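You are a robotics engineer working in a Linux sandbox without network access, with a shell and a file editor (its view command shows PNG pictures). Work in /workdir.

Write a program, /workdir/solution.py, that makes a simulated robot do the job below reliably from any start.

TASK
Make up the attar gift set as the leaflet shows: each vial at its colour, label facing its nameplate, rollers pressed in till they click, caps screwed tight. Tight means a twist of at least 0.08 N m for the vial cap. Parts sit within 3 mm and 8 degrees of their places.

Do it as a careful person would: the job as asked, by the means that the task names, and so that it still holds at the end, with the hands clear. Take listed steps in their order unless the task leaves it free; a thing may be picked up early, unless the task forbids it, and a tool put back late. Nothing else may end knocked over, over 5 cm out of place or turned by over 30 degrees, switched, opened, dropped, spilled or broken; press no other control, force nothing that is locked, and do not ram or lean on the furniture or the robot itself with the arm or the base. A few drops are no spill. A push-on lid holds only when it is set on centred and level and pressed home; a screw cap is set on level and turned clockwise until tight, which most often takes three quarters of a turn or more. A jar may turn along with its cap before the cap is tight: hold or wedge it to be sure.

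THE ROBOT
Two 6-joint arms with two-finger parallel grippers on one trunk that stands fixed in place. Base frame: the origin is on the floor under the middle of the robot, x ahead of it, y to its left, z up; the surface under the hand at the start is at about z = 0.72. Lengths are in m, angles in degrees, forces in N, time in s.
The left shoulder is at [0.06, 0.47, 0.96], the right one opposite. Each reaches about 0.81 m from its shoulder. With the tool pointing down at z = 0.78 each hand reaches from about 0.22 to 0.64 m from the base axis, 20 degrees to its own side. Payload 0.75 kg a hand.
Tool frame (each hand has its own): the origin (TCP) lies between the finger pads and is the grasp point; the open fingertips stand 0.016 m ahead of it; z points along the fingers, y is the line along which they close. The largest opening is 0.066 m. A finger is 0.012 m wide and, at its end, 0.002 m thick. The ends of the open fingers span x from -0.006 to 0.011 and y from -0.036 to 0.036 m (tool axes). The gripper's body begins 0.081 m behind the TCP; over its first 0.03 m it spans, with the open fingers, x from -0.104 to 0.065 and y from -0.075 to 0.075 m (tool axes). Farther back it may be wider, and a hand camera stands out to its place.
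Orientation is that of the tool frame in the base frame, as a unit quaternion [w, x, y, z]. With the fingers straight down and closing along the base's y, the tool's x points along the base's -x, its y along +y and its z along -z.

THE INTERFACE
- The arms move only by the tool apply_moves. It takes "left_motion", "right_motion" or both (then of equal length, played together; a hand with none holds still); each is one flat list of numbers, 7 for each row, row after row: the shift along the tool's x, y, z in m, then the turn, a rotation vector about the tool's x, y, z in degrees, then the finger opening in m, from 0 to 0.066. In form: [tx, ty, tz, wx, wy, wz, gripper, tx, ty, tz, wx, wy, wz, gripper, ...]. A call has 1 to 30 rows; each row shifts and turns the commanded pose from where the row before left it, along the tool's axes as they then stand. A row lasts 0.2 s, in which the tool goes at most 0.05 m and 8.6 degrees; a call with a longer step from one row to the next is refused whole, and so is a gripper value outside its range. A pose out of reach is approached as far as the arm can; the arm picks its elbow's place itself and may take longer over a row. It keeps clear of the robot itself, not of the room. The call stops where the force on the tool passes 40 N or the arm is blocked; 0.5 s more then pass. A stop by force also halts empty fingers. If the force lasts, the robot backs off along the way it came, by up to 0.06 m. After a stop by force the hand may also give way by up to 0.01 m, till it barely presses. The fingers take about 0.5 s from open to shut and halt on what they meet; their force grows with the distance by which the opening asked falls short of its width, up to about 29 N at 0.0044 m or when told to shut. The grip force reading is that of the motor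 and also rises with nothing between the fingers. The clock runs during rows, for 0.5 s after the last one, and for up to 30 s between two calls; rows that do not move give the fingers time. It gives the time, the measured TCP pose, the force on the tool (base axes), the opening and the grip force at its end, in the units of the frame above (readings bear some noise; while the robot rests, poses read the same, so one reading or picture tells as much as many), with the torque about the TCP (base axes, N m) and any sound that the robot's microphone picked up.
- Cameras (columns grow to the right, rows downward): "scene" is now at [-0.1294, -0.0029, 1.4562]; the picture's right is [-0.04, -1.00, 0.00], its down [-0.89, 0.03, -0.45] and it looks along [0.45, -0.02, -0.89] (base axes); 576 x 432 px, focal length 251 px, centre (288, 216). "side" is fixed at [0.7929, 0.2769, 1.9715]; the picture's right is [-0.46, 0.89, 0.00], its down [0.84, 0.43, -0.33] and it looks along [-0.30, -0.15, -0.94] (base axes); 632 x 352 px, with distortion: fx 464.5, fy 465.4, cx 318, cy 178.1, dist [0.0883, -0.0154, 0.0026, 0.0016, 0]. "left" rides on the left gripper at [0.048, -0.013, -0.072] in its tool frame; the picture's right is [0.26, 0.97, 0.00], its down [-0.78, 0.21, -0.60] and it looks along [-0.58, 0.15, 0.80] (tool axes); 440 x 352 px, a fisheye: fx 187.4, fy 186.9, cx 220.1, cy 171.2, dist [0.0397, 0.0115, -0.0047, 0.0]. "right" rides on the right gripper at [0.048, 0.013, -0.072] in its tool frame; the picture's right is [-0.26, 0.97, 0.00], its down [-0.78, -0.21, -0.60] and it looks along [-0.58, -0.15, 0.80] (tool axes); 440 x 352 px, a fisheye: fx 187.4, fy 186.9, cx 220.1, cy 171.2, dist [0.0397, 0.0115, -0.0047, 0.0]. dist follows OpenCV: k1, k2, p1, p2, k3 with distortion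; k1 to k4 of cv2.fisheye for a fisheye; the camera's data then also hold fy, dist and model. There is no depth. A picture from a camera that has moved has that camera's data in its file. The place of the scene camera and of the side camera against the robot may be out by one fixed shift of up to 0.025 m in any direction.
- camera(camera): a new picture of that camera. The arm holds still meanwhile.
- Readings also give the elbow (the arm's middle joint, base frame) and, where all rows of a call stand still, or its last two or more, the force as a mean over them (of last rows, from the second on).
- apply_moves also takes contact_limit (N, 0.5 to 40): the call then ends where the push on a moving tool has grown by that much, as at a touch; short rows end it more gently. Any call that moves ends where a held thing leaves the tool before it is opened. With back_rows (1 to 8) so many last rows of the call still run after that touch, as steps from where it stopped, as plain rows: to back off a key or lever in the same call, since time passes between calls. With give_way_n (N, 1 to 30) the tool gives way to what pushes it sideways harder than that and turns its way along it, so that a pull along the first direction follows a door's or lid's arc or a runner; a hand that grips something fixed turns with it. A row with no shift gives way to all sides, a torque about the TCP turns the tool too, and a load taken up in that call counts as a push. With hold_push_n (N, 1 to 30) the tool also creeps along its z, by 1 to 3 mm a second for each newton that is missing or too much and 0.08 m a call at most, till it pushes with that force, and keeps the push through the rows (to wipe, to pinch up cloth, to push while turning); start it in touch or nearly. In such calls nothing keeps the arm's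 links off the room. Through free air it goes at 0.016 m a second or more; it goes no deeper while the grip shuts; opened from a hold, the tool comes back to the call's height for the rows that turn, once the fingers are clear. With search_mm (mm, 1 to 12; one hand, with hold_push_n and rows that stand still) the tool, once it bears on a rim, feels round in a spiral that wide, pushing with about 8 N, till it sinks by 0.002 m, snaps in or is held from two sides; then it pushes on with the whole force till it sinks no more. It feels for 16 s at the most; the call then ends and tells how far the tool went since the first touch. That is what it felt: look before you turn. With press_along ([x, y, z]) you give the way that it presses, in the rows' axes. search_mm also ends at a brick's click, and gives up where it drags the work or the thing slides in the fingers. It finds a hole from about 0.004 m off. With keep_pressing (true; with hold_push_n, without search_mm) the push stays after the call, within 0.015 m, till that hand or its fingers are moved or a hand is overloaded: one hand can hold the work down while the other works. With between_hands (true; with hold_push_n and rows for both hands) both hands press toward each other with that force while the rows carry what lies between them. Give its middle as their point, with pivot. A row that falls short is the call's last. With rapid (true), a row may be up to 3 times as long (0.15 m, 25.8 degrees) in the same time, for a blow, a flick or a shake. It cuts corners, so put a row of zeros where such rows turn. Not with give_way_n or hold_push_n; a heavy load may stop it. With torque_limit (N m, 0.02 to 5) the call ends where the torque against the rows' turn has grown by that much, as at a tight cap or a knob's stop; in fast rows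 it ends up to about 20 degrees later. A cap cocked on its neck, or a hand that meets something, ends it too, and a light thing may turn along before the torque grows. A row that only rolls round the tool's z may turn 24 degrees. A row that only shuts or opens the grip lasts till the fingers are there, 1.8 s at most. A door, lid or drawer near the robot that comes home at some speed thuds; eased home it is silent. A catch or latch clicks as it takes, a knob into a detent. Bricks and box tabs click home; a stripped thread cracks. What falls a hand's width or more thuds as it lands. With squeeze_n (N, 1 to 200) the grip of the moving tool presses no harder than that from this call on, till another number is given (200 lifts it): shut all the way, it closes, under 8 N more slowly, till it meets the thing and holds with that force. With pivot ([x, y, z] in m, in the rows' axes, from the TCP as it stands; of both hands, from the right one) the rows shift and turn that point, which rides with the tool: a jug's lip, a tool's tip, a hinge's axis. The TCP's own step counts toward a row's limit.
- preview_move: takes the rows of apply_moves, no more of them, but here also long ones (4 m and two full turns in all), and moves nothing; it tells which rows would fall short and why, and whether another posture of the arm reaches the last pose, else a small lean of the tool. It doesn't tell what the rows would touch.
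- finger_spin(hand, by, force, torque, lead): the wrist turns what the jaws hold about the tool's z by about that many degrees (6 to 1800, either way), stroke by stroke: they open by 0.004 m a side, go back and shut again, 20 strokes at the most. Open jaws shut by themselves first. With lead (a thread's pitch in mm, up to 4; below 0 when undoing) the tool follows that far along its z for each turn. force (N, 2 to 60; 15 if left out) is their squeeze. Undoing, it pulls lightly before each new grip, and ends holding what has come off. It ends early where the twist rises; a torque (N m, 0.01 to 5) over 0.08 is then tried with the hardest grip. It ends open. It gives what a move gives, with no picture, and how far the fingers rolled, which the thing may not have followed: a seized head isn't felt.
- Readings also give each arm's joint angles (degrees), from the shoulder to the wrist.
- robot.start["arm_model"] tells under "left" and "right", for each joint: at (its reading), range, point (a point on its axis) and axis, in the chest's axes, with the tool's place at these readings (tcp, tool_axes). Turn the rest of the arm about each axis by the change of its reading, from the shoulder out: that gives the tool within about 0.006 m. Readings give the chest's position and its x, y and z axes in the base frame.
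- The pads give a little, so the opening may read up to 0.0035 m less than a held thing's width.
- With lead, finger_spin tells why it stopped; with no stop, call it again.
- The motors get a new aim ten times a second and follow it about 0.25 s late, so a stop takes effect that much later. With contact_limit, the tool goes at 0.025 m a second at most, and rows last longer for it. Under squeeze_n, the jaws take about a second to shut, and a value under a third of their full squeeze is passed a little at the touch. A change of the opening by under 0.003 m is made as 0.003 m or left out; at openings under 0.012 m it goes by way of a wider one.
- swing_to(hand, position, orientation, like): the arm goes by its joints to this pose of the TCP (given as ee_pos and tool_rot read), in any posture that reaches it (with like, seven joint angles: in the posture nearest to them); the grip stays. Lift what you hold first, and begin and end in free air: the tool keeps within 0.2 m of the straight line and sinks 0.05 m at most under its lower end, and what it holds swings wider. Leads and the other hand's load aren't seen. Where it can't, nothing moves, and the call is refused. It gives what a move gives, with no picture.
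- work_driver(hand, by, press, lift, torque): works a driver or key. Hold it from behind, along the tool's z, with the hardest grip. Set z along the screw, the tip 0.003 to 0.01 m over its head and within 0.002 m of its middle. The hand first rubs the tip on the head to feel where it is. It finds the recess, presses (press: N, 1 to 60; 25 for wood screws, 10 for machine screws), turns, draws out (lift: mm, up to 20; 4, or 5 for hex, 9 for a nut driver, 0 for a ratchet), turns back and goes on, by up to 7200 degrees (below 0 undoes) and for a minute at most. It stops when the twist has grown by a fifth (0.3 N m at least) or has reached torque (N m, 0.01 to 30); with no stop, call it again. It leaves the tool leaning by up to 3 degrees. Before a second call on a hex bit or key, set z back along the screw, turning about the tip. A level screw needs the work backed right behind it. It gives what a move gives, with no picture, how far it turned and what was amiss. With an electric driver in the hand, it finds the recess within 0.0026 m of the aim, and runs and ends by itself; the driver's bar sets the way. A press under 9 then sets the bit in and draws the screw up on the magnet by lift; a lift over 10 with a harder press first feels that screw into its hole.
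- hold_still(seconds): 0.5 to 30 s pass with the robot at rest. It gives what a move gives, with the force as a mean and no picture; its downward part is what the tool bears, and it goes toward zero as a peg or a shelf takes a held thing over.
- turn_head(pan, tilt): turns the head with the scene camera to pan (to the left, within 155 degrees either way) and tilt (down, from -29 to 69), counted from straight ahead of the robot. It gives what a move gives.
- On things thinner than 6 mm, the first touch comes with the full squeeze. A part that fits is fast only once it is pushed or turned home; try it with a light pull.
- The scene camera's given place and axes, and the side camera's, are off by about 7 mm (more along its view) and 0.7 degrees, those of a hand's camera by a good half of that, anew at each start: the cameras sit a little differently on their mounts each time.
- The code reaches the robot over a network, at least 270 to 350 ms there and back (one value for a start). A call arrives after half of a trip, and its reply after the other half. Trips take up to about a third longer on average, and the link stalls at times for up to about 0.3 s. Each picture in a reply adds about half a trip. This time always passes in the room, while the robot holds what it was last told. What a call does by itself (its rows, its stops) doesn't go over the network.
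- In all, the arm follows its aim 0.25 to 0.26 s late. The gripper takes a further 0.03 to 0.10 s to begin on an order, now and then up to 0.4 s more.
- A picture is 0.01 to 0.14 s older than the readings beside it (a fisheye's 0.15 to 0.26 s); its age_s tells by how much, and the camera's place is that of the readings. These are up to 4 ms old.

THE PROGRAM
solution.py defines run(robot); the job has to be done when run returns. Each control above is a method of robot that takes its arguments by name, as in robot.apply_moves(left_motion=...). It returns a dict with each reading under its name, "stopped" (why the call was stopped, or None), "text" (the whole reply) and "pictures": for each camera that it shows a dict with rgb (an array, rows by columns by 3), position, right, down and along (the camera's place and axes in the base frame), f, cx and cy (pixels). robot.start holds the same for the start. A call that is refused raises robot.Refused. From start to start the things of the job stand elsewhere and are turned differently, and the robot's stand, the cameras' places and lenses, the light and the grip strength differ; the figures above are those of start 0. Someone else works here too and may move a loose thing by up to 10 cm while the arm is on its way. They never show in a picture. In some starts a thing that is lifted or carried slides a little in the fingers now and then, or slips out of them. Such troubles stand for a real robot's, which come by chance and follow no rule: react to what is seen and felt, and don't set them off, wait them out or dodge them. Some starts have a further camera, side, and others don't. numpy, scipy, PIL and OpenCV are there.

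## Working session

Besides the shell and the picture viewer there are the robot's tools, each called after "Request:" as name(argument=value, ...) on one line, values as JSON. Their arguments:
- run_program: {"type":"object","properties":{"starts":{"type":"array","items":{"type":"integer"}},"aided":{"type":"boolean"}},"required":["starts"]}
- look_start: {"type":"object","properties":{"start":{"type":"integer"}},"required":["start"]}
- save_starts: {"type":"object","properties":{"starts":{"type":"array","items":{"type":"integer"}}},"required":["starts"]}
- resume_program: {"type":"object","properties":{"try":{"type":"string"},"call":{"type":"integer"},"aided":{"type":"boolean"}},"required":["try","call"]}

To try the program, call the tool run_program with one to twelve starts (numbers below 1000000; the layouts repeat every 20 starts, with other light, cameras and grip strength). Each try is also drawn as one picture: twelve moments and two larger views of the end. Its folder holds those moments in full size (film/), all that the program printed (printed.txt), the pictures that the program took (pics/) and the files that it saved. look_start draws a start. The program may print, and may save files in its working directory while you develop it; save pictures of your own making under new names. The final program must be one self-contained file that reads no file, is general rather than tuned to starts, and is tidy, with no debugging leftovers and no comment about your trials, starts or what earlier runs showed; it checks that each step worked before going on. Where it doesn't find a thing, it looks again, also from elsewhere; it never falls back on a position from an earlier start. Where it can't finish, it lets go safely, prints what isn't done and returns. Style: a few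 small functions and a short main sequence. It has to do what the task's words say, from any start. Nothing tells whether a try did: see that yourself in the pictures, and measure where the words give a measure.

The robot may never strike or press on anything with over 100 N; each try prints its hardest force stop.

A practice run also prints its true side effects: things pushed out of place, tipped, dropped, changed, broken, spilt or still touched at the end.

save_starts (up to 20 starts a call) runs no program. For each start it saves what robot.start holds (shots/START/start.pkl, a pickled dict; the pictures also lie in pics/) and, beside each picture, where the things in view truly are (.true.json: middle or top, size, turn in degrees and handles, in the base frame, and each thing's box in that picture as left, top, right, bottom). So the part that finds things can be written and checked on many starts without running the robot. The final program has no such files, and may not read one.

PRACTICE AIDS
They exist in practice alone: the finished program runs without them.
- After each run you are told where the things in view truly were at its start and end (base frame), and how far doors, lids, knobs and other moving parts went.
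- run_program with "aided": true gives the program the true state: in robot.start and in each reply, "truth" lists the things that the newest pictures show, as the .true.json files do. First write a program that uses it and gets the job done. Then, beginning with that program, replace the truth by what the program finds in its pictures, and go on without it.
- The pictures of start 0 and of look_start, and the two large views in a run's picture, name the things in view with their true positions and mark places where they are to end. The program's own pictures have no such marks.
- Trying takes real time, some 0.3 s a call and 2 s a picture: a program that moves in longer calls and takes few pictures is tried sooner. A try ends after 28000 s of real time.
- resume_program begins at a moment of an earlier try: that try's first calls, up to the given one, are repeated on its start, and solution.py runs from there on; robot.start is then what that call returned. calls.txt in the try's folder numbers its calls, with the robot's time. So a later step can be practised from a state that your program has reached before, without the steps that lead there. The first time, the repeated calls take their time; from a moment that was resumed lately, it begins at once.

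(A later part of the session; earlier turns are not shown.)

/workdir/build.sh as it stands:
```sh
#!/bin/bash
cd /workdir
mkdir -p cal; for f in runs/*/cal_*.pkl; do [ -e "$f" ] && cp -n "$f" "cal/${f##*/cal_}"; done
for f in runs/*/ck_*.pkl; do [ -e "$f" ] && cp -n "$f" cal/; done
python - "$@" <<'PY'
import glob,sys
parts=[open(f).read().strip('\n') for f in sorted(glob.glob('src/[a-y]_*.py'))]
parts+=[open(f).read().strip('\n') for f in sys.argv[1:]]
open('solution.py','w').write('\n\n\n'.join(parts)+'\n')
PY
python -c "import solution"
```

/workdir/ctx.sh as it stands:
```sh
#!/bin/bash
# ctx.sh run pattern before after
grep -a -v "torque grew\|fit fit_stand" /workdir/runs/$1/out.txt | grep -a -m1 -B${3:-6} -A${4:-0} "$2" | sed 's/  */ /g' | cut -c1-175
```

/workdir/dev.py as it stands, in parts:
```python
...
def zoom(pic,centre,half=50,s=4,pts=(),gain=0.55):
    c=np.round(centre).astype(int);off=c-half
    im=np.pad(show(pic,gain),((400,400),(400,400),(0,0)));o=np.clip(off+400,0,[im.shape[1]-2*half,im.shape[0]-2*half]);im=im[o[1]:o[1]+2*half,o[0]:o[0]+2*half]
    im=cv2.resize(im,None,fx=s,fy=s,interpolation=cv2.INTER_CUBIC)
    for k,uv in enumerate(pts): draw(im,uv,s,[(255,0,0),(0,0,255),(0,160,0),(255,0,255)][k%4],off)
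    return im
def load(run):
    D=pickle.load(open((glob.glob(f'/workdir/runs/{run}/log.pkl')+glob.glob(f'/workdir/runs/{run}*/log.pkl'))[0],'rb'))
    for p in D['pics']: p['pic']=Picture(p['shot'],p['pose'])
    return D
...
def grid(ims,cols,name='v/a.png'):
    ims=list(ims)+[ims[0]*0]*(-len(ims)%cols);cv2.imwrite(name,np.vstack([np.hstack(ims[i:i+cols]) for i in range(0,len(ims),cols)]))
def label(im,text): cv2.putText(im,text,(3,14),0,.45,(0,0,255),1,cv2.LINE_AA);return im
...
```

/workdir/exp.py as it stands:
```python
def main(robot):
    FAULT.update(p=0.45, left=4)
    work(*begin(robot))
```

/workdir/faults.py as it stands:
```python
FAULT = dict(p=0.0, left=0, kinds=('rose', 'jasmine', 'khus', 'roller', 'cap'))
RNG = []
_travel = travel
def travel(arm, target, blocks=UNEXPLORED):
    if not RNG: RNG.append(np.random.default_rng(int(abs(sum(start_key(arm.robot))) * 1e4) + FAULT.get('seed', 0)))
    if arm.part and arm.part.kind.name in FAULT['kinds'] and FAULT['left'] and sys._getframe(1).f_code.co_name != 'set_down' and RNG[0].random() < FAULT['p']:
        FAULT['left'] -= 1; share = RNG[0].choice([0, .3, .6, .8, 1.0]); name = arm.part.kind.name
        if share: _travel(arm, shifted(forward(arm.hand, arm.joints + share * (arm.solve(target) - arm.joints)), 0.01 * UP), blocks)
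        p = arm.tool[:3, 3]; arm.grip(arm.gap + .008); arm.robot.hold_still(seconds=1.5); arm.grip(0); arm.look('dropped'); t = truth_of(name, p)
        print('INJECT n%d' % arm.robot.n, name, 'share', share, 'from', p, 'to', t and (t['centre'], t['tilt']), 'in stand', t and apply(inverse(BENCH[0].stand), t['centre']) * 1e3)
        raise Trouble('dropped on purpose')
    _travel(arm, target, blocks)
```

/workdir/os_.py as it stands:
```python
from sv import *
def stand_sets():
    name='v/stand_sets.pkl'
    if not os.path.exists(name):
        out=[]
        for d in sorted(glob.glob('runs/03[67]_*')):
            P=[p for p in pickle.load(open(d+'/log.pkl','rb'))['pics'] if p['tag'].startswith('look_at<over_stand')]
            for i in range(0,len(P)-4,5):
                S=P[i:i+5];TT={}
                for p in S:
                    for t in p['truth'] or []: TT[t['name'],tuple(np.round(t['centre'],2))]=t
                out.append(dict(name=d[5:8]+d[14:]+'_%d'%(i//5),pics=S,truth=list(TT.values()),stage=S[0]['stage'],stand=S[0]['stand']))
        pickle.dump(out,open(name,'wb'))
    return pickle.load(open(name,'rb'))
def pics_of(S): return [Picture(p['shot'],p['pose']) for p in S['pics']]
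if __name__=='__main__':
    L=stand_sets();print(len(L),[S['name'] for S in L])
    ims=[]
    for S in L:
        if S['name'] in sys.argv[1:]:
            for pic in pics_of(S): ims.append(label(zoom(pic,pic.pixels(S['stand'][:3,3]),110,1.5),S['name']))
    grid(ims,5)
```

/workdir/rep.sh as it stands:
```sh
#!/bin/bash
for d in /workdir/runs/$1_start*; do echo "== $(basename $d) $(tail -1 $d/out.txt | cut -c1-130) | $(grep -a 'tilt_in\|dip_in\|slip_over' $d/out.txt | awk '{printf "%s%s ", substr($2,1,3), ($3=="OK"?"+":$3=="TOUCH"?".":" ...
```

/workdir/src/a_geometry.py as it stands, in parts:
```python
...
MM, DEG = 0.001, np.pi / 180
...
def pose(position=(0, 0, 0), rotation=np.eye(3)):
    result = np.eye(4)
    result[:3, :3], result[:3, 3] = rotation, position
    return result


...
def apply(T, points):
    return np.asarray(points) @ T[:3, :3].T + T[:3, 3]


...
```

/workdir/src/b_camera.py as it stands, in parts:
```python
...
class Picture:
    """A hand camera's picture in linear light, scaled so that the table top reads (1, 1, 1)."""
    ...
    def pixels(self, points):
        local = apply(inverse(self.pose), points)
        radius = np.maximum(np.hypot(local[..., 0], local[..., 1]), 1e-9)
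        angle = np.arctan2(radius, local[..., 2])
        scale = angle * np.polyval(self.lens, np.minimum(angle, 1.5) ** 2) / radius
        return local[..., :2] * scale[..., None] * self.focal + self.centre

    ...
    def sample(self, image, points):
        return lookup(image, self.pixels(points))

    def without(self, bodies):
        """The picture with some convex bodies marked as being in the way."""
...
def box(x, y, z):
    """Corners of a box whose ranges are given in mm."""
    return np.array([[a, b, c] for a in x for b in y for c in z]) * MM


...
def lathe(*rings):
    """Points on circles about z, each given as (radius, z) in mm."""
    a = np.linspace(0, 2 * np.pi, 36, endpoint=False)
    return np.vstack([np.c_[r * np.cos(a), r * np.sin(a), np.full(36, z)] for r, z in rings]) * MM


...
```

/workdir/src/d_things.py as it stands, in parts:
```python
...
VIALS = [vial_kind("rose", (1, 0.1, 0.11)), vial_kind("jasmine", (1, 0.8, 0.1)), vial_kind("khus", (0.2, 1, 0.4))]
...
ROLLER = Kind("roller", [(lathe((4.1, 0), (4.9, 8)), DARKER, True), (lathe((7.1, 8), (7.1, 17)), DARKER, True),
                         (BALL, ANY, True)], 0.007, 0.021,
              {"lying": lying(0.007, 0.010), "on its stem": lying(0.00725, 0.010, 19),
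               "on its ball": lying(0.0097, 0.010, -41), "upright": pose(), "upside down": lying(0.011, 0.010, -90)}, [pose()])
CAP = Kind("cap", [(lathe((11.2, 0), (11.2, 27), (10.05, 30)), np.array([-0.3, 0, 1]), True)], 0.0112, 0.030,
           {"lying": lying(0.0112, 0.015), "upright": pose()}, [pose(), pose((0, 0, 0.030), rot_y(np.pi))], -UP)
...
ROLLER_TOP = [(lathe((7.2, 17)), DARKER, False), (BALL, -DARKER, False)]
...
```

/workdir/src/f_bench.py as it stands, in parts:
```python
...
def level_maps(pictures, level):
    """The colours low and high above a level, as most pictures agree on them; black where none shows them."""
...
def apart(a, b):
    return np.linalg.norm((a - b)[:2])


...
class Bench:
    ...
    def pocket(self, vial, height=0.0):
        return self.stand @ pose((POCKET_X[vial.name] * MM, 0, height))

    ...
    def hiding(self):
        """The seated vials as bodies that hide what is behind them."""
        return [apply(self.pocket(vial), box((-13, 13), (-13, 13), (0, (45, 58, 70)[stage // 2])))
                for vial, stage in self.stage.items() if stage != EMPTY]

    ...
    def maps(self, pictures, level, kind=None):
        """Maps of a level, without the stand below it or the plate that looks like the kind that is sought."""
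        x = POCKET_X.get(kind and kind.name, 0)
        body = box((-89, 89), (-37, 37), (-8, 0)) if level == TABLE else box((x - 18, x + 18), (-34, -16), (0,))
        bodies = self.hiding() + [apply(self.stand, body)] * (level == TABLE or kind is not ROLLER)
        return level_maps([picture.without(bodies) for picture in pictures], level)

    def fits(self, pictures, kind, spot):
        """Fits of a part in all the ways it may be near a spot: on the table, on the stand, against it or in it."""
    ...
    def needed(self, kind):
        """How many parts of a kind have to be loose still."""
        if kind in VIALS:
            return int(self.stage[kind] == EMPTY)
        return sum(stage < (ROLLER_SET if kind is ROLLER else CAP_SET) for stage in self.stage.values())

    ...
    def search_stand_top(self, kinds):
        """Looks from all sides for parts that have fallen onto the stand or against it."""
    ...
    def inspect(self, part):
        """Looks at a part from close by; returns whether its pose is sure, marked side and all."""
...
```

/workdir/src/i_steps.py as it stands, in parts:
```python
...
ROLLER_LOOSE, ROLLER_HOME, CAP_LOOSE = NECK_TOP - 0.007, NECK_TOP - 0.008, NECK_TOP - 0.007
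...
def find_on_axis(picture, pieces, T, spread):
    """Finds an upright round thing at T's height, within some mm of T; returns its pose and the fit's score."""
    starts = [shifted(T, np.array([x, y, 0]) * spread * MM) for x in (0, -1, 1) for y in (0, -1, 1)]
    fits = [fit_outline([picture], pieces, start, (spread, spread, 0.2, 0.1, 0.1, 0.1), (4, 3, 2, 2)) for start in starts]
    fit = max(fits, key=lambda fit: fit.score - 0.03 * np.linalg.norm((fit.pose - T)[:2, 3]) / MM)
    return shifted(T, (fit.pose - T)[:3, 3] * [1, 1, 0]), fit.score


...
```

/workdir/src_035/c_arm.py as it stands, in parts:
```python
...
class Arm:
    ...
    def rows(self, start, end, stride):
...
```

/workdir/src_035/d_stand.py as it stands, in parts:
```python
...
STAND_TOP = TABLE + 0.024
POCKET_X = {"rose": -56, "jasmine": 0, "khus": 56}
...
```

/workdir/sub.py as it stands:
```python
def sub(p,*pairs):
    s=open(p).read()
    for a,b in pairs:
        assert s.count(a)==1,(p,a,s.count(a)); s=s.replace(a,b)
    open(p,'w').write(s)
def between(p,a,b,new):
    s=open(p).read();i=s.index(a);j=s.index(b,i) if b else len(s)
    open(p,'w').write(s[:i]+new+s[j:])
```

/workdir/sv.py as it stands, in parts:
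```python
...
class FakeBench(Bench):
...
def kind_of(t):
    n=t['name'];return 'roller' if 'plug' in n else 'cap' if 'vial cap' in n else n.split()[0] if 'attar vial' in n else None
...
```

```bash
cd /workdir && export OMP_NUM_THREADS=1 && tail -8 runs/038_start25/out.txt | cut -c1-160 && cat > e8.py <<'EOF'
from sub import *
between('src/f_bench.py','    def maps(self, pictures, level, kind=None):','    def fits(self','''    def maps(self, pictures, level, kind=None):
        """Maps of a level, without the stand where it is in the way or its plate looks like the kind that is sought."""
        bodies = self.hiding()
        if level < STAND_TOP:
            bodies.append(apply(self.stand, box((-89, 89), (-37, 37), (-8, 0))))
        elif kind is not ROLLER:
            x = POCKET_X.get(kind.name, 0)
            bodies.append(apply(self.stand, box((x - 18, x + 18), (-34, -16), (0,))))
        return level_maps([picture.without(bodies) for picture in pictures], level)

''')
EOF
python e8.py; cat > t62.py <<'EOF'
from os_ import *
import multiprocessing as mp,time,os_,dev,itertools
G=sys.modules['dev'].__dict__
class A: hand='left'
def one(S):
    pics=pics_of(S);it=itertools.cycle(pics);G['look_at']=lambda *a:next(it)
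    b=FakeBench(S['stand'],S['stage']);b.arms=[A];b.use=lambda a:a
    kinds=[k for k in VIALS+[ROLLER,CAP] if b.needed(k)] if S['stage'][0] else VIALS
    b.search_stand_top(kinds);out=[]
    for p in list(b.parts):
        t0=time.time()
        try: r=b.inspect(p)
        except Trouble: r='TROUBLE'
        t=min([t for t in S['truth'] if kind_of(t)==p.kind.name] or [None],key=lambda t:t and np.linalg.norm(p.middle-t['centre']))
        out.append('%s %s lvl%.3f d%.0f tilt %.0f/%s %.0fs'%(p.kind.name,r,p.level,np.linalg.norm(p.middle-t['centre'])*1e3 if t else -1,np.arccos(np.clip(p.pose[2,2],-1,1))/DEG,t and t['tilt'],time.time()-t0))
    return S['name'],' | '.join(out)
L=[S for S in stand_sets() if S['name'] in('03621_2','03627_2','03636_2','03726_4','03733_5','03620_0')]
for r in mp.Pool(2).map(one,L): print(*r)
EOF
time python t62.py
```

```text
                    ~~~~~~~~~~^^^^^^^^^^^^^^^^^^^^^
  File "solution.py", line 1127, in refit
    likely = likely_spots(self.maps(pictures, part.level, part.kind), part.kind, near)
                          ~~~~~~~~~^^^^^^^^^^^^^^^^^^^^^^^^^^^^^^^^^
  File "solution.py", line 1050, in maps
    bodies = self.hiding() + [apply(self.stand, body)] * (level == TABLE or kind is not ROLLER)
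                             ~~~~~~~~~~~~~~~~~~~~~~~~~~^~~~~~~~~~~~~~~~~~~~~~~~~~~~~~~~~~~~~~~~
TypeError: can't multiply sequence by non-int of type 'numpy.bool'
03620_0 rose False lvl0.720 d1 tilt 90/90 9s | jasmine True lvl0.744 d317 tilt 29/0 11s
03621_2 jasmine True lvl0.744 d7 tilt 15/0 4s | rose True lvl0.744 d5 tilt 90/90 23s | khus False lvl0.744 d7 tilt 122/122 29s
03627_2 khus False lvl0.744 d3 tilt 90/90 22s | rose False lvl0.744 d5 tilt 66/66 25s | jasmine False lvl0.744 d3 tilt 90/90 22s
03636_2 khus False lvl0.744 d2 tilt 18/90 24s | rose False lvl0.744 d3 tilt 64/63 20s | jasmine True lvl0.744 d3 tilt 0/0 9s
03726_4 cap False lvl0.744 d6 tilt 90/91 2s | roller True lvl0.744 d5 tilt 90/92 2s | roller True lvl0.744 d6 tilt 90/90 3s | roller True lvl0.744 d5 tilt 71/90 4s
03733_5 cap True lvl0.744 d4 tilt 90/90 1s | cap True lvl0.744 d2 tilt 0/0 0s | cap True lvl0.744 d2 tilt 0/0 1s | roller True lvl0.744 d3 tilt 90/90 9s | roller True lvl0.744 d3 tilt 90/90 11s
real	2m33.338s
user	4m42.155s
sys	0m0.487s
```

```bash
cd /workdir && ./build.sh harness.py faults.py exp.py
```

```text
(no output)
```

Request:
run_program(starts=[25,28,30,32], aided=true)

```text
start 25: the program ran to its end; ended at 3482 s after 1566 calls; force stops 0; side effects: none; picture: runs/039_start25/film.png
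truly, at the start (base frame, m): attar gift stand middle [0.519, 0.009, 0.732], turned 95.0 degrees; rose attar vial middle [0.502, -0.22, 0.75], turned -153.0 degrees; jasmine attar vial middle [0.563, -0.15, 0.75], turned 93.0 degrees; khus attar vial middle [0.369, -0.1, 0.75], turned -34.0 degrees; roller plug middle [0.307, 0.32, 0.727], turned -55.0 degrees; vial cap middle [0.468, 0.265, 0.731], turned 64.0 degrees; roller plug middle [0.604, 0.164, 0.727], turned -30.0 degrees; vial cap middle [0.458, 0.342, 0.731], turned -31.0 degrees; roller plug middle [0.523, 0.26, 0.727], turned -174.0 degrees; vial cap middle [0.6, 0.399, 0.731], turned 126.0 degrees
truly, at the end (base frame, m): attar gift stand middle [0.346, -0.033, 0.732], turned 87.0 degrees; rose attar vial middle [0.342, -0.089, 0.758], turned 87.0 degrees; jasmine attar vial middle [0.347, -0.033, 0.758], turned 87.0 degrees; khus attar vial middle [0.349, 0.023, 0.758], turned 86.0 degrees; roller plug middle [0.347, -0.033, 0.791], turned 92.0 degrees; vial cap middle [0.468, 0.265, 0.731], turned 64.0 degrees; roller plug middle [0.342, -0.089, 0.791], turned 59.0 degrees; vial cap middle [0.458, 0.342, 0.731], turned -31.0 degrees; roller plug middle [0.35, 0.023, 0.792], turned -19.0 degrees; vial cap middle [0.6, 0.399, 0.731], turned 126.0 degrees; new dial middle [0.54, -0.44, 0.727], turned -90.0 degrees; knurled dome nut middle [0.47, -0.69, 0.784], turned -90.0 degrees; minute hand middle [0.489, -0.69, 0.774], turned -90.0 degrees; hour hand middle [0.482, -0.69, 0.765], turned -90.0 degrees; knurled ring nut middle [0.47, -0.69, 0.757], turned -90.0 degrees; stained dial middle [0.47, -0.69, 0.757], turned -90.0 degrees
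0, -1] z [758, 758, 758, 791, 791, 792]

start 28: the program ran to its end; ended at 2713 s after 1273 calls; force stops 0; side effects: none; picture: runs/039_start28/film.png
truly, at the start (base frame, m): attar gift stand middle [0.482, 0.092, 0.732], turned -104.0 degrees; rose attar vial middle [0.436, -0.184, 0.75], turned -104.0 degrees; jasmine attar vial middle [0.484, -0.076, 0.75], turned -167.0 degrees; khus attar vial middle [0.325, -0.122, 0.75], turned -46.0 degrees; roller plug middle [0.247, 0.059, 0.727], turned 176.0 degrees; vial cap middle [0.326, 0.135, 0.731], turned -42.0 degrees; roller plug middle [0.391, 0.354, 0.727], turned -90.0 degrees; vial cap middle [0.235, 0.126, 0.731], turned -178.0 degrees; roller plug middle [0.294, -0.01, 0.727], turned -164.0 degrees; vial cap middle [0.314, 0.247, 0.731], turned 72.0 degrees; leaflet middle [0.727, 0.089, 0.853], turned -92.0 degrees
truly, at the end (base frame, m): attar gift stand middle [0.348, -0.014, 0.732], turned -66.0 degrees; rose attar vial middle [0.325, 0.037, 0.758], turned -66.0 degrees; jasmine attar vial middle [0.348, -0.014, 0.758], turned -64.0 degrees; khus attar vial middle [0.371, -0.065, 0.758], turned -67.0 degrees; roller plug middle [0.348, -0.014, 0.791], turned -9.0 degrees; vial cap middle [0.325, 0.037, 0.791], turned -122.0 degrees; vial cap middle [0.348, -0.014, 0.791], turned -152.0 degrees; roller plug middle [0.371, -0.065, 0.791], turned -65.0 degrees; vial cap middle [0.371, -0.065, 0.792], turned -99.0 degrees; new dial middle [0.44, -0.44, 0.727], turned -90.0 degrees; knurled dome nut middle [0.37, -0.69, 0.784], turned -90.0 degrees; minute hand middle [0.389, -0.69, 0.774], turned -90.0 degrees; hour hand middle [0.382, -0.69, 0.765], turned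 -90.0 degrees; knurled ring nut middle [0.37, -0.69, 0.757], turned -90.0 degrees; stained dial middle [0.37, -0.69, 0.757], turned -90.0 degrees; onyx clock case middle [0.364, -0.69, 0.752], turned -90.0 degrees
758, 758, 758, 791, 791, 791, 791, 792]

start 30: the program ran to its end; ended at 2036 s after 963 calls; force stops 0; side effects: none; picture: runs/039_start30/film.png
truly, at the start (base frame, m): attar gift stand middle [0.54, -0.06, 0.732], turned 81.0 degrees; rose attar vial middle [0.412, -0.18, 0.75], turned 143.0 degrees; jasmine attar vial middle [0.475, -0.19, 0.75], turned -48.0 degrees; khus attar vial middle [0.459, -0.086, 0.75], turned -53.0 degrees; roller plug middle [0.299, 0.292, 0.727], turned 50.0 degrees; vial cap middle [0.282, 0.013, 0.731], turned -89.0 degrees; roller plug middle [0.408, 0.138, 0.727], turned -16.0 degrees; vial cap middle [0.363, 0.212, 0.731], turned -74.0 degrees; roller plug middle [0.464, 0.145, 0.727], turned -158.0 degrees; vial cap middle [0.427, 0.362, 0.731], turned -95.0 degrees
truly, at the end (base frame, m): attar gift stand middle [0.348, -0.025, 0.732], turned 72.0 degrees; rose attar vial middle [0.332, -0.078, 0.758], turned 72.0 degrees; jasmine attar vial middle [0.349, -0.025, 0.758], turned 72.0 degrees; khus attar vial middle [0.365, 0.028, 0.758], turned 74.0 degrees; vial cap middle [0.365, 0.028, 0.792], turned -136.0 degrees; vial cap middle [0.349, -0.025, 0.791], turned -120.0 degrees; vial cap middle [0.332, -0.078, 0.791], turned -106.0 degrees; new dial middle [0.49, -0.44, 0.727], turned -90.0 degrees; knurled dome nut middle [0.42, -0.69, 0.784], turned -90.0 degrees; minute hand middle [0.439, -0.69, 0.774], turned -90.0 degrees; hour hand middle [0.432, -0.69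, 0.765], turned -90.0 degrees; knurled ring nut middle [0.42, -0.69, 0.757], turned -90.0 degrees; stained dial middle [0.42, -0.69, 0.757], turned -90.0 degrees; onyx clock case middle [0.414, -0.69, 0.752], turned -90.0 degrees
 0, 2] z [758, 758, 758, 791, 791, 792]

start 32: the program ran to its end; ended at 2587 s after 1186 calls; force stops 0; side effects: none; picture: runs/039_start32/film.png
truly, at the start (base frame, m): attar gift stand middle [0.503, 0.042, 0.732], turned 12.0 degrees; rose attar vial middle [0.454, -0.263, 0.75], turned -41.0 degrees; jasmine attar vial middle [0.496, -0.193, 0.75], turned 43.0 degrees; khus attar vial middle [0.49, -0.141, 0.75], turned 99.0 degrees; roller plug middle [0.267, 0.223, 0.727], turned 15.0 degrees; vial cap middle [0.308, 0.089, 0.731], turned 110.0 degrees; roller plug middle [0.361, -0.073, 0.727], turned -90.0 degrees; vial cap middle [0.328, 0.177, 0.731], turned -16.0 degrees; roller plug middle [0.487, 0.346, 0.727], turned 135.0 degrees; vial cap middle [0.342, 0.301, 0.731], turned 118.0 degrees
truly, at the end (base frame, m): attar gift stand middle [0.301, -0.039, 0.732], turned 80.0 degrees; rose attar vial middle [0.291, -0.094, 0.758], turned 78.0 degrees; jasmine attar vial middle [0.301, -0.039, 0.758], turned 78.0 degrees; khus attar vial middle [0.311, 0.016, 0.758], turned 77.0 degrees; roller plug middle [0.301, -0.039, 0.791], turned 46.0 degrees; vial cap middle [0.291, -0.094, 0.792], turned 157.0 degrees; roller plug middle [0.291, -0.094, 0.791], turned -20.0 degrees; vial cap middle [0.301, -0.039, 0.792], turned 137.0 degrees; roller plug middle [0.311, 0.016, 0.791], turned 33.0 degrees; vial cap middle [0.311, 0.016, 0.792], turned -138.0 degrees; new dial middle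 [0.49, -0.49, 0.727], turned -90.0 degrees; knurled dome nut middle [0.42, -0.74, 0.784], turned -90.0 degrees; minute hand middle [0.439, -0.74, 0.774], turned -90.0 degrees; hour hand middle [0.432, -0.74, 0.765], turned -90.0 degrees; knurled ring nut middle [0.42, -0.74, 0.757], turned -90.0 degrees; stained dial middle [0.42, -0.74, 0.757], turned -90.0 degrees
758, 758, 791, 791, 791, 792, 792, 792]
```

```bash
cd /workdir; ./rep.sh 039 | cut -c1-330
```

```text
== 039_start25 END [3, 3, 1] troubles 20 yaws [0, 0, -1] z [758, 758, 758, 791, 791, 792] | khu+ ros+ jas+ rol. rol- rol- rol- rol- rol- rol- rol- rol- rol. rol+ rol. rol- rol+ rol. rol+ | turns 
TROUBLE n67 the arm was stopped on its way
INJECT n154 jasmine share 0.6 from [ 0.44 -0.03  0.81] to ([0.496, -0.063, 0.732], 90) in stand [-102.81 -132.81  -12.  ]
TROUBLE n154 dropped on purpose
INJECT n250 khus share 0.3 from [ 0.36 -0.04  0.8 ] to ([0.375, -0.005, 0.756], 90) in stand [-38.57  -8.05  12.  ]
TROUBLE n250 dropped on purpose
TROUBLE n334 the rose is not where it was seen
INJECT n442 jasmine share 0.3 from [ 0.42 -0.08  0.82] to ([0.418, -0.092, 0.75], 0) in stand [-88.29 -59.76   6.  ]
TROUBLE n442 dropped on purpose
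TROUBLE n715 the roller does not find the rose vial's neck
SWEEP roller [0.52 0.26 0.73] shift [-66.66 -44.23   0.  ] left z [-0. -0. -1.]
TROUBLE n773 the roller is not where it was seen
TROUBLE n863 no roller clicks into the khus vial
TROUBLE n1045 the roller is not where it was seen
TROUBLE n1092 the roller is not where it was seen
TROUBLE n1138 the roller is not where it was seen
TROUBLE n1185 the roller is not where it was seen
TROUBLE n1232 the roller is not where it was seen
TROUBLE n1279 the roller is not where it was seen
TROUBLE n1326 the roller is not where it was seen
TROUBLE n1374 the roller is not where it was seen
TROUBLE n1420 the roller is not where it was seen
TROUBLE n1467 the roller is not where it was seen
TROUBLE n1515 the roller is not where it was seen
TROUBLE n1561 the roller is not where it was seen
== 039_start28 END [5, 5, 5] troubles 5 yaws [0, 2, -1] z [758, 758, 758, 791, 791, 791, 791, 792] | jas+ ros- ros+ khu+ rol. rol+ rol. rol+ rol. rol- rol- rol- rol- rol- rol- rol- rol+ cap+ cap- cap+ cap+ | turns 149 150 149 149 149 148 6 5 150 150 150 150 150 145 7 150 150 150 150 150 149 2 2 
INJECT n70 rose share 0.3 from [ 0.42 -0.12  0.82] to ([0.511, -0.126, 0.732], 90) in stand [126.49  94.02 -12.  ]
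TROUBLE n70 dropped on purpose
INJECT n160 khus share 0.3 from [ 0.35 -0.11  0.81] to ([0.351, -0.109, 0.75], 0) in stand [ 68.58 -54.93   6.  ]
TROUBLE n160 dropped on purpose
INJECT n273 rose share 0.0 from [0.36 0.01 0.82] to ([0.363, 0.001, 0.756], 90) in stand [-38.51  -7.75  12.  ]
TROUBLE n273 dropped on purpose
INJECT n450 roller share 0.6 from [0.35 0.05 0.81] to ([0.294, -0.01, 0.727], 90) in stand [-55.29 -83.71 -17.  ]
TROUBLE n450 dropped on purpose
TROUBLE n933 the cap has shifted in the fingers
== 039_start30 END [5, 5, 5] troubles 4 yaws [0, 0, 2] z [758, 758, 758, 791, 791, 792] | khu+ jas+ rol. rol+ rol. rol+ rol. rol+ cap+ cap+ cap- cap+ | turns 150 150 149 150 149 149 18 14 149 150 150 150 150 144 4 150 149 150 150 149 142 4 
INJECT n76 rose share 1.0 from [ 0.36 -0.08  0.82] to ([0.36, -0.086, 0.758], 0) in stand [-57.07   2.39  14.  ]
TROUBLE n76 dropped on purpose
INJECT n150 jasmine share 0.6 from [ 0.42 -0.09  0.82] to ([0.419, -0.09, 0.75], 0) in stand [-54.5  -55.59   6.  ]
TROUBLE n150 dropped on purpose
INJECT n378 roller share 0.8 from [0.38 0.04 0.83] to ([0.333, -0.086, 0.791], 0) in stand [-56.52   1.83  47.  ]
TROUBLE n378 dropped on purpose
INJECT n508 roller share 1.0 from [ 0.4  -0.06  0.84] to ([0.333, -0.086, 0.791], 0) in stand [-57.22   2.36  47.  ]
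TROUBLE n508 dropped on purpose
== 039_start32 END [5, 5, 5] troubles 5 yaws [-2, -2, -3] z [758, 758, 758, 791, 791, 791, 792, 792, 792] | ros+ jas+ khu+ rol. rol+ rol. rol+ rol. rol+ cap+ cap+ cap+ | turns 150 149 150 150 150 149 11 11 149 149 150 149 149 134 15 150 150 149 150 150 137 20 
INJECT n111 jasmine share 0.3 from [ 0.47 -0.13  0.82] to ([0.463, -0.126, 0.75], 0) in stand [   5.53 -173.37    6.  ]
TROUBLE n111 dropped on purpose
INJECT n224 khus share 0.3 from [ 0.38 -0.08  0.81] to ([0.355, -0.095, 0.745], 59) in stand [-33.96 -54.11   1.  ]
TROUBLE n224 dropped on purpose
INJECT n335 khus share 0.6 from [ 0.39 -0.01  0.81] to ([0.406, -0.004, 0.732], 90) in stand [ 68.52 -69.79 -12.  ]
TROUBLE n335 dropped on purpose
INJECT n470 khus share 1.0 from [0.31 0.01 0.82] to ([0.315, 0.015, 0.769], 26) in stand [61.52 -4.04 25.  ]
TROUBLE n470 dropped on purpose
TROUBLE n752 the cap is not where it was seen
```

```bash
cd /workdir && grep -an "n67\b\|\[6[5-7]\]" runs/039_start25/out.txt | head; sed -n 1,30p runs/039_start25/out.txt | cut -c1-200; ./ctx.sh 039_start25 "TROUBLE n863" 32 2 | cut -c1-200
```

```text
13:  [67] stopped in row 5 (right hand): the held thing left the tool
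14:TROUBLE n67 the arm was stopped on its way
stand [522.57  12.33 744.     0.     0.    95.07] calls 2
[ 1.07 -0.09 -0.   -1.63  0.43 -2.96] [ 1.69 -2.47 -8.2  -0.02 -0.06 -0.31]
[-0.06 -0.24  0.27  1.13 -1.95 -0.6 ] [ 0.31 -4.37 -0.78 -0.35  0.13  0.05]
survey ['cap 1.93 [0.46 0.34]', 'cap 1.84 [0.47 0.27]', 'jasmine 1.72 [ 0.57 -0.15]', 'khus 1.62 [ 0.37 -0.1 ]', 'roller 1.55 [0.31 0.32]', 'roller 1.54 [0.61 0.17]', 'roller 1.51 [0.52 0.26]', 'cap 1
CHECKPOINT survey call 28 t 63.9
PLAN stand left final pitch 24 cost 5.5  [0.52 0.01 0.74] [0.34 0.03 0.74] cam z -0.41 -0.41
   fit stand n31 est [522.08  11.98 732.  ] tilt 0 yaw 95 true-est [-3.08 -2.98  0.  ] tilt 0 yaw 95.0
   fit stand n33 est [522.3   11.95 732.  ] tilt 0 yaw 96 true-est [-3.3  -2.95  0.  ] tilt 0 yaw 95.0
   fit stand n50 est [340.46  28.02 732.  ] tilt 0 yaw 95 true-est [-3.46 -1.02  0.  ] tilt 0 yaw 94.0
   inspected(3, True) rose n57 est [ 507.17 -217.99  749.72] tilt 0 yaw -151 true-est [-5.17 -2.01  0.28] tilt 0 yaw -153.0
PLAN rose right final pitch 0 cost 0.0  [ 0.51 -0.22  0.72] [ 0.35 -0.03  0.74] cam z 0.00 -0.00
   again 0.71 [ 0.13 -0.14 -0.72]
  [67] stopped in row 5 (right hand): the held thing left the tool
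TROUBLE n67 the arm was stopped on its way
   fit stand n73 est [340.35  28.17 732.  ] tilt 0 yaw 95 true-est [-3.35 -1.17  0.  ] tilt 0 yaw 94.0
survey ['cap 1.86 [0.46 0.34]', 'cap 1.81 [0.47 0.27]', 'roller 1.74 [ 0.57 -0.26]', 'roller 1.63 [0.61 0.17]', 'khus 1.61 [ 0.37 -0.1 ]', 'cap 1.59 [0.6 0.4]', 'roller 1.58 [0.52 0.26]', 'jasmine 1.5
PLAN stand left final pitch 0 cost 3.4  [0.34 0.03 0.74] [0.36 0.03 0.74] cam z 0.00 0.00
   fit stand n111 est [341.    27.78 732.  ] tilt 0 yaw 95 true-est [-4.   -0.78  0.  ] tilt 0 yaw 94.0
   fit stand n113 est [340.02  28.04 732.  ] tilt 0 yaw 95 true-est [-3.02 -1.04  0.  ] tilt 0 yaw 94.0
   fit stand n128 est [354.97  28.2  732.  ] tilt 0 yaw 95 true-est [-2.97 -1.2   0.  ] tilt 0 yaw 94.0
   inspected(3, True) jasmine n135 est [ 566.56 -147.41  750.14] tilt 0 yaw 91 true-est [-3.56 -2.59 -0.14] tilt 0 yaw 93.0
PLAN jasmine right final pitch 20 cost 0.5  [ 0.57 -0.15  0.72] [0.35 0.03 0.74] cam z -0.34 -0.34
   again 0.81 [ 2.23  1.55 -0.53]
INJECT n154 jasmine share 0.6 from [ 0.44 -0.03  0.81] to ([0.496, -0.063, 0.732], 90) in stand [-102.81 -132.81  -12.  ]
TROUBLE n154 dropped on purpose
   fit stand n160 est [355.32  27.91 732.  ] tilt 0 yaw 95 true-est [-3.32 -0.91  0.  ] tilt 0 yaw 94.0
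survey ['cap 1.91 [0.47 0.27]', 'cap 1.88 [0.46 0.34]', 'khus 1.69 [ 0.38 -0.1 ]', 'roller 1.66 [0.61 0.17]', 'roller 1.64 [ 0.57 -0.26]', 'cap 1.59 [0.6 0.4]', 'roller 1.58 [0.52 0.26]', 'jasmine 1.5
PLAN stand left final pitch 0 cost 4.0  [0.36 0.03 0.74] [0.36 0.03 0.74] cam z 0.00 0.00
   fit stand n198 est [354.66  26.97 732.  ] tilt 0 yaw 95 true-est [-2.66  0.03  0.  ] tilt 0 yaw 94.0
   fit stand n200 est [355.95  28.3  732.  ] tilt 0 yaw 95 true-est [-3.95 -1.3   0.  ] tilt 0 yaw 94.0
 held roller n708 est [386.86 -29.69 824.23] tilt 1 yaw -123 true-est [-6.86 -2.31 -0.23] tilt 7 yaw 77.0
 fit stand n708 est [351.86 -31.5 732. ] tilt 0 yaw 88 true-est [-5.86 -1.5 0. ] tilt 0 yaw 87.0
 axis n708 neck score 1.00 [ 0.59 -0.57]
 dip_in roller MISSED n714 calls 5 depth -0.5 ahead 1.4 left 1.2 Fz 6.2
TROUBLE n715 the roller does not find the rose vial's neck
 released roller n724 est [450.58 -0.61 727.38] tilt 90 yaw 90 true-est [-4.58 -0.39 -0.38] tilt 90 yaw -1.0
 fit stand n728 est [349.44 -31.02 732. ] tilt 0 yaw 88 true-est [-3.44 -1.98 0. ] tilt 0 yaw 87.0
survey ['cap 1.86 [0.47 0.27]', 'cap 1.84 [0.46 0.34]', 'roller 1.59 [0.52 0.26]', 'cap 1.58 [0.6 0.4]', 'roller 1.42 [0.31 0.32]', 'roller 1.41 [ 0.45 -0. ]', 'roller 0.92 [ 
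 inspected(3, True) roller n760 est [524.17 263.09 726.79] tilt 90 yaw 95 true-est [-1.17 -3.09 0.21] tilt 90 yaw -174.0
SWEEP roller [0.52 0.26 0.73] shift [-66.66 -44.23 0. ] left z [-0. -0. -1.]
TROUBLE n773 the roller is not where it was seen
 fit stand n778 est [349.35 -31.21 732. ] tilt 0 yaw 88 true-est [-3.35 -1.79 0. ] tilt 0 yaw 87.0
survey ['cap 1.89 [0.46 0.34]', 'cap 1.89 [0.47 0.27]', 'roller 1.61 [0.51 0.26]', 'roller 1.54 [0.31 0.32]', 'roller 1.51 [0.45 0. ]', 'cap 1.49 [0.6 0.4]', 'roller 1.44 [ 0.
 inspected(3, True) roller n810 est [515.49 263.2 726.82] tilt 90 yaw 111 true-est [-1.49 -3.2 0.18] tilt 90 yaw -159.0
PLAN roller left stage pitch 90 cost 10.9 ends [0.52 0.25 0.73] [0.44 0.17 0.73] cam z -0.26 -0.00
 again 0.81 [ 0.61 0.57 -0.26]
 released roller n829 est [449.79 180.38 726.51] tilt 90 yaw 30 true-est [ 0.21 -6.38 0.49] tilt 90 yaw 119.0
 inspected(3, True) roller n835 est [451.64 176.8 726.85] tilt 90 yaw 31 true-est [-1.64 -2.8 0.15] tilt 90 yaw 119.0
PLAN roller left final pitch 55 cost 0.4 [0.44 0.17 0.73] [0.35 0.02 0.78] cam z -0.57 0.82
 again 0.47 [-0.56 -0.82 -0.32]
 held roller n843 est [382.42 55.41 820.78] tilt 1 yaw -138 true-est [-2.42 -0.41 2.22] tilt 0 yaw 8.0
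 fit stand n843 est [349.6 -31.89 732. ] tilt 0 yaw 87 true-est [-3.6 -1.11 0. ] tilt 0 yaw 87.0
 axis n843 neck score 0.97 [0.23 0.12]
 dip_in roller TOUCH n848 calls 4 depth 0.4 ahead 1.1 left 1.2 Fz 6.7
 held roller n851 est [388.39 57.25 823.68] tilt 0 yaw -137 true-est [-2.39 -1.25 0.32] tilt 1 yaw 8.0
 fit stand n851 est [349.79 -31.69 732. ] tilt 0 yaw 87 true-est [-3.79 -1.31 0. ] tilt 0 yaw 87.0
 axis n851 neck score 0.97 [ 0.38 -0.21]
 dip_in roller OK n856 calls 4 depth 6.1 ahead 0.4 left -0.8 Fz 3.4
 released roller n860 est [351.92 24.33 792.39] tilt 0 yaw -137 true-est [-2.92 -1.33 -0.39] tilt 0 yaw 8.0
CHECKPOINT 112 call 861 t 1931.1
 fit stand n863 est [347.89 -31.88 732. ] tilt 0 yaw 87 true-est [-1.89 -1.12 0. ] tilt 0 yaw 87.0
 axis n863 roller score 0.98 [0.88 0.34]
TROUBLE n863 no roller clicks into the khus vial
 fit stand n867 est [349.45 -31.09 732. ] tilt 0 yaw 88 true-est [-3.45 -1.91 0. ] tilt 0 yaw 87.0
survey ['cap 1.95 [0.46 0.34]', 'cap 1.74 [0.47 0.27]', 'roller 1.51 [ 0.45 -0. ]', 'cap 1.48 [0.6 0.4]', 'roller 1.44 [0.3 0.32]', 'roller 1.16 [ 0.29 -0.06]']
```

```bash
cd /workdir && export OMP_NUM_THREADS=1 && cat > t63.py <<'EOF'
from sv import *
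ims=[];rows=[]
for d in sorted(glob.glob('runs/03[3459]_start*')):
    D=pickle.load(open(d+'/log.pkl','rb'))
    for p in D['pics']:
        if p['tag'].startswith('press_roller'):
            pic=Picture(p['shot'],p['pose']);b=FakeBench(p['stand'],p['stage'])
            v=min(VIALS,key=lambda v:apart(b.pocket(v)[:3,3],p['tool'][:3,3]))
            roller,score=find_on_axis(pic,ROLLER_TOP,b.pocket(v,ROLLER_LOOSE),1.5)
            ball=np.median(pic.sample(pic.light,apply(roller,lathe((1,17),(2.5,17)))),0)
            ring=np.median(pic.sample(pic.light,apply(roller,lathe((6,17)))),0)
            rows.append((ball.min()/ball.max(),d[5:],p['n'],v.name,round(score,2),ball,ring));ims.append(label(zoom(pic,pic.pixels(apply(roller,(0,0,.017))),20,4),'%s %d'%(d[5:8]+d[14:],p['n'])))
o=np.argsort([r[0] for r in rows])
for i in o[:14]: print('%.2f'%rows[i][0],*rows[i][1:])
print(len(rows),np.median([r[0] for r in rows]))
grid([ims[i] for i in o[:14]],7)
EOF
python t63.py
```

```text
0.15 033_start22 346 rose 0.79 [1.15 0.18 0.17] [1.63 1.15 1.12]
0.29 034_start24 353 khus 0.82 [0.18 0.63 0.23] [1.35 1.3  1.18]
0.52 039_start25 863 khus 0.98 [0.57 0.42 0.3 ] [1.96 2.06 2.01]
0.57 034_start24 466 khus 0.95 [0.54 0.41 0.31] [2.01 2.02 2.05]
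0.61 033_start21 223 rose 0.87 [0.73 0.58 0.45] [1.78 1.64 1.7 ]
0.62 034_start25 290 jasmine 0.9 [0.67 0.5  0.42] [1.98 1.87 1.77]
0.65 033_start22 650 khus 1.0 [0.64 0.51 0.41] [2.14 2.11 2.13]
0.68 039_start30 451 khus 0.96 [0.67 0.51 0.46] [1.91 2.04 1.98]
0.69 033_start21 291 jasmine 0.87 [0.77 0.63 0.54] [1.76 1.66 1.8 ]
0.70 035_start31 780 khus 0.73 [0.82 0.66 0.57] [1.42 1.46 1.57]
0.71 034_start34 345 khus 1.0 [0.73 0.59 0.52] [1.9  1.9  1.84]
0.73 035_start28 803 jasmine 0.92 [0.72 0.6  0.53] [2.08 2.04 1.98]
0.74 035_start31 876 rose 0.83 [0.9  0.73 0.66] [1.76 1.64 1.61]
0.74 039_start32 610 rose 0.93 [0.73 0.55 0.54] [1.89 1.71 1.72]
52 0.77218
```

View /workdir/v/a.png

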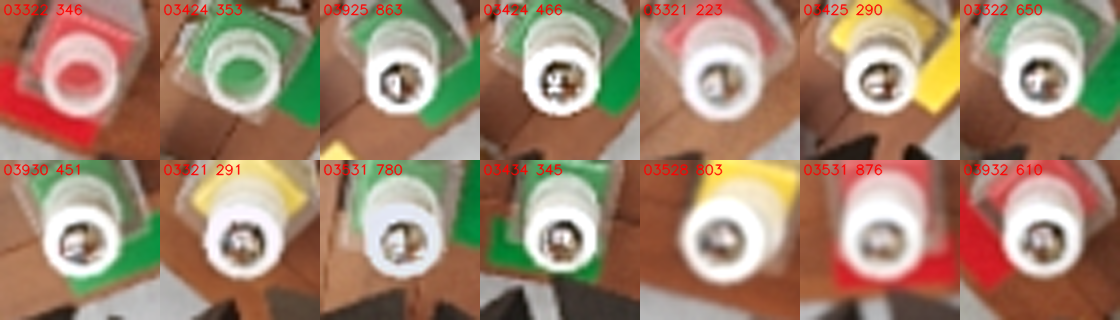

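```bash
cd /workdir && cat runs/03[3459]_start*/out.txt | grep -a "heard" | sed 's/.*heard://' | cut -c1-80 | sed 's/[0-9.]\+/N/g' | sort | uniq -c; cat runs/03[3459]_start*/out.txt | grep -a "^  \[" | grep -av heard | sed 's/[0-9.]\+/N/g' | sort | uniq -c | sort -rn | head -12; cat runs/03[3459]_start*/out.txt | grep -a "^TROUBLE" | sed 's/TROUBLE n[0-9]* //' | sort | uniq -c | sort -rn
```

```text
     48  snap']
      1  thud']
     23   [N apply_moves] N stopped in row N (right hand): the torque grew by the amount asked; the commanded pose is now the measured one ['stopped in row N (right hand): the torque grew by the amount asked; the commanded pose is now the measured one']
      8   [N apply_moves] N stopped in row N (left hand): the torque grew by the amount asked; the commanded pose is now the measured one ['stopped in row N (left hand): the torque grew by the amount asked; the commanded pose is now the measured one']
      5   [N apply_moves] N stopped in row N (right hand): the held thing left the tool; the commanded pose is now the measured one ['stopped in row N (right hand): the held thing left the tool; the commanded pose is now the measured one']
      4   [N apply_moves] N stopped in row N (left hand): the force on the tool passed its limit at N N (the readings are from after the stop); the commanded pose is now the measured one ['stopped in row N (left hand): the force on the tool passed its limit at N N (the readings are from after the stop); the commanded pose is now the measured one']
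      1   [N] stopped in row N (right hand): the held thing left the tool
      1   [N] stopped in row N (left hand): the held thing left the tool
      1   [N] ["left hand out of reach, approached as far as the arm can: row N (row N: the arm would meet the robot's bod
     37 dropped on purpose
     34 no loose rose is in sight
     14 the roller is not where it was seen
     13 the jasmine is not where it was seen
     13 no loose roller is in sight
     12 a pose is out of reach
      7 the jasmine cannot be brought to its place
      6 the rose cannot be brought to its place
      6 the arm was stopped on its way
      4 the stand is not where it was seen
      3 the rose is not where it was seen
      3 the jasmine vial's neck is not where it should be
      3 the hand was stopped or lost what it held
      3 no loose jasmine is in sight
      2 the cap is not where it was seen
      2 no roller clicks into the khus vial
      1 the rose vial's neck is not where it should be
      1 the roller has shifted in the fingers
      1 the roller does not find the rose vial's neck
      1 the khus is not where it was seen
      1 the jasmine has been moved
      1 the fingers missed the roller
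      1 the fingers missed the jasmine
      1 the fingers missed the cap
      1 the cap has shifted in the fingers
      1 something is in the fingers' way beside the roller
      1 no roller clicks into the rose vial
```

```bash
cd /workdir && grep -a "passed its limit\|out of reach\|neck is not where\|stand is not where" runs/03[3459]_start*/out.txt | sed 's/runs\///; s/out.txt//' | cut -c1-150
```

```text
033_start21/:TROUBLE n33 the stand is not where it was seen
033_start22/:TROUBLE n32 the stand is not where it was seen
033_start22/:TROUBLE n464 the jasmine vial's neck is not where it should be
033_start23/:  [295 apply_moves] 578.7 stopped in row 1 (left hand): the force on the tool passed its limit at 40 N (the readings are from after the s
033_start23/:  [296 apply_moves] 580.5 stopped in row 4 (left hand): the force on the tool passed its limit at 54 N (the readings are from after the s
033_start25/:  [614 apply_moves] 1226.9 stopped in row 2 (left hand): the force on the tool passed its limit at 41 N (the readings are from after the 
033_start25/:  [616 apply_moves] 1231.0 stopped in row 1 (left hand): the force on the tool passed its limit at 49 N (the readings are from after the 
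034_start25/:TROUBLE n316 a pose is out of reach
034_start25/:TROUBLE n316 a pose is out of reach
034_start25/:TROUBLE n316 a pose is out of reach
034_start25/:TROUBLE n316 a pose is out of reach
034_start25/:TROUBLE n316 a pose is out of reach
034_start25/:TROUBLE n316 a pose is out of reach
034_start25/:TROUBLE n316 a pose is out of reach
034_start25/:TROUBLE n316 a pose is out of reach
034_start25/:TROUBLE n316 a pose is out of reach
034_start25/:TROUBLE n316 a pose is out of reach
034_start25/:TROUBLE n316 a pose is out of reach
034_start25/:    raise Trouble("a pose is out of reach")
034_start25/:<run_path>.Trouble: a pose is out of reach
034_start27/:TROUBLE n32 the stand is not where it was seen
034_start37/:TROUBLE n32 the stand is not where it was seen
035_start28/:TROUBLE n513 the jasmine vial's neck is not where it should be
035_start28/:  [568] ["left hand out of reach, approached as far as the arm can: row 16 (row 16: the arm would meet the robot's bod
035_start29/:TROUBLE n361 a pose is out of reach
035_start31/:TROUBLE n620 the rose vial's neck is not where it should be
035_start31/:TROUBLE n699 the jasmine vial's neck is not where it should be
```

```bash
cd /workdir && ./ctx.sh 034_start25 "TROUBLE n316" 8 0 | head -12 | cut -c1-200; tail -12 runs/034_start25/out.txt | cut -c1-150; ./ctx.sh 035_start29 "TROUBLE n361" 6 1 | cut -c1-200;  ./ctx.sh 034_start27 "TROUBLE n32" 4 3 | cut -c1-200; ./ctx.sh 035_start28 "\[568\]" 3 3 | cut -c1-250
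```

```text
 released roller n287 est [327.98 20. 792.76] tilt 0 yaw -144 true-est [-1.98 -2. -0.76] tilt 0 yaw 33.0
CHECKPOINT 321 call 288 t 532.5
 fit stand n290 est [326.6 19.13 732. ] tilt 0 yaw 96 true-est [-1.6 -1.13 0. ] tilt 0 yaw 96.0
 axis n290 roller score 0.90 [0.76 0.36]
 [296] ['heard: snap']
CHECKPOINT 331 call 298 t 550.1
 inspected(3, True) roller n304 est [523.95 263.86 726.94] tilt 90 yaw 96 true-est [-0.95 -3.86 0.06] tilt 90 yaw -174.0
SWEEP roller [0.52 0.26 0.73] shift [-20.65 45.54 0. ] left z [ 0.34 -0.03 -0.94]
TROUBLE n316 the roller is not where it was seen
  File "solution.py", line 1877, in work
    free_hands(bench)
    ~~~~~~~~~~^^^^^^^
  File "solution.py", line 1681, in free_hands
    arm.line(shifted(arm.tool, 0.03 * UP))
    ~~~~~~~~^^^^^^^^^^^^^^^^^^^^^^^^^^^^^^
  File "solution.py", line 426, in line
    path = [self.solve(shifted(start @ from_vector(turn * k / count), shift * k / count))
            ~~~~~~~~~~^^^^^^^^^^^^^^^^^^^^^^^^^^^^^^^^^^^^^^^^^^^^^^^^^^^^^^^^^^^^^^^^^^^
  File "solution.py", line 433, in solve
    raise Trouble("a pose is out of reach")
<run_path>.Trouble: a pose is out of reach
 inspected(3, True) jasmine n341 est [333.62 176.88 733.04] tilt 90 yaw -29 true-est [ 1.38 2.12 -1.04] tilt 90 yaw 150.0
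PLAN jasmine left final pitch 55 cost 5.9 [0.31 0.19 0.73] [ 0.34 -0.02 0.74] cam z 0.57 -0.82
 again 0.69 [-0.45 1.54 -0.22]
 held jasmine n350 est [342.02 -14.69 795.67] tilt 1 yaw -43 true-est [0.98 1.69 1.33] tilt 2 yaw -41.0
 fit stand n350 est [341.32 -15.64 732. ] tilt 0 yaw -41 true-est [2.68 0.64 0. ] tilt 0 yaw -41.0
 n361 edge out -2.1 side -1.0 z -5.6 Fz 2.6
TROUBLE n361 a pose is out of reach
 released jasmine n371 est [451.01 0.26 750.27] tilt 0 yaw -90 true-est [ 0.99 4.74 -0.27] tilt 0 yaw -88.0
survey ['rose 1.31 [ 0.48 -0.29]', 'jasmine 1.67 [ 0.38 -0.17]', 'khus 1.66 [ 0.26 -0.12]', 'cap 1.93 [0.35 0.08]', 'cap 1.89 [0.33 0.29]', 'cap 1.74 [0.32 0.14]', 'roller 1.7
CHECKPOINT survey call 28 t 55.4
PLAN stand right final pitch 8 cost 2.4 [ 0.4 -0. 0.74] [ 0.39 -0.06 0.74] cam z -0.14 -0.14
 fit stand n30 est [399.64 -5.16 732. ] tilt 0 yaw -179 true-est [ 3.36 -2.84 0. ] tilt 0 yaw -180.0
TROUBLE n32 the stand is not where it was seen
 fit stand n38 est [415.48 -73.38 732. ] tilt 0 yaw -177 true-est [ 2.52 -4.62 0. ] tilt 0 yaw -178.0
survey ['rose 1.27 [ 0.48 -0.29]', 'jasmine 1.69 [ 0.38 -0.17]', 'khus 1.64 [ 0.26 -0.13]', 'cap 1.93 [0.35 0.08]', 'cap 1.89 [0.33 0.29]', 'cap 1.73 [0.31 0.14]', 'roller 1.5
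PLAN stand right final pitch 0 cost 2.2 [ 0.42 -0.07 0.74] [ 0.39 -0.08 0.74] cam z 0.00 0.00
 inspected(3, True) roller n558 est [452.36 61.01 726.83] tilt 90 yaw 59 true-est [ 3.64 -0.01 0.17] tilt 90 yaw -32.0
PLAN roller left final pitch 55 cost 0.6 [0.45 0.05 0.73] [ 0.4 -0.08 0.78] cam z -0.57 0.82
 again 0.56 [-0.19 -0.9 -0.25]
 [568] ["left hand out of reach, approached as far as the arm can: row 16 (row 16: the arm would meet the robot's bod
TROUBLE n568 the arm was stopped on its way
 released roller n579 est [449.4 61.04 726.9 ] tilt 90 yaw 60 true-est [3.6 0.96 0.1 ] tilt 90 yaw -31.0
 fit stand n583 est [379.44 -42.85 732. ] tilt 0 yaw -68 true-est [ 3.56 -0.15 0. ] tilt 0 yaw -68.0
```

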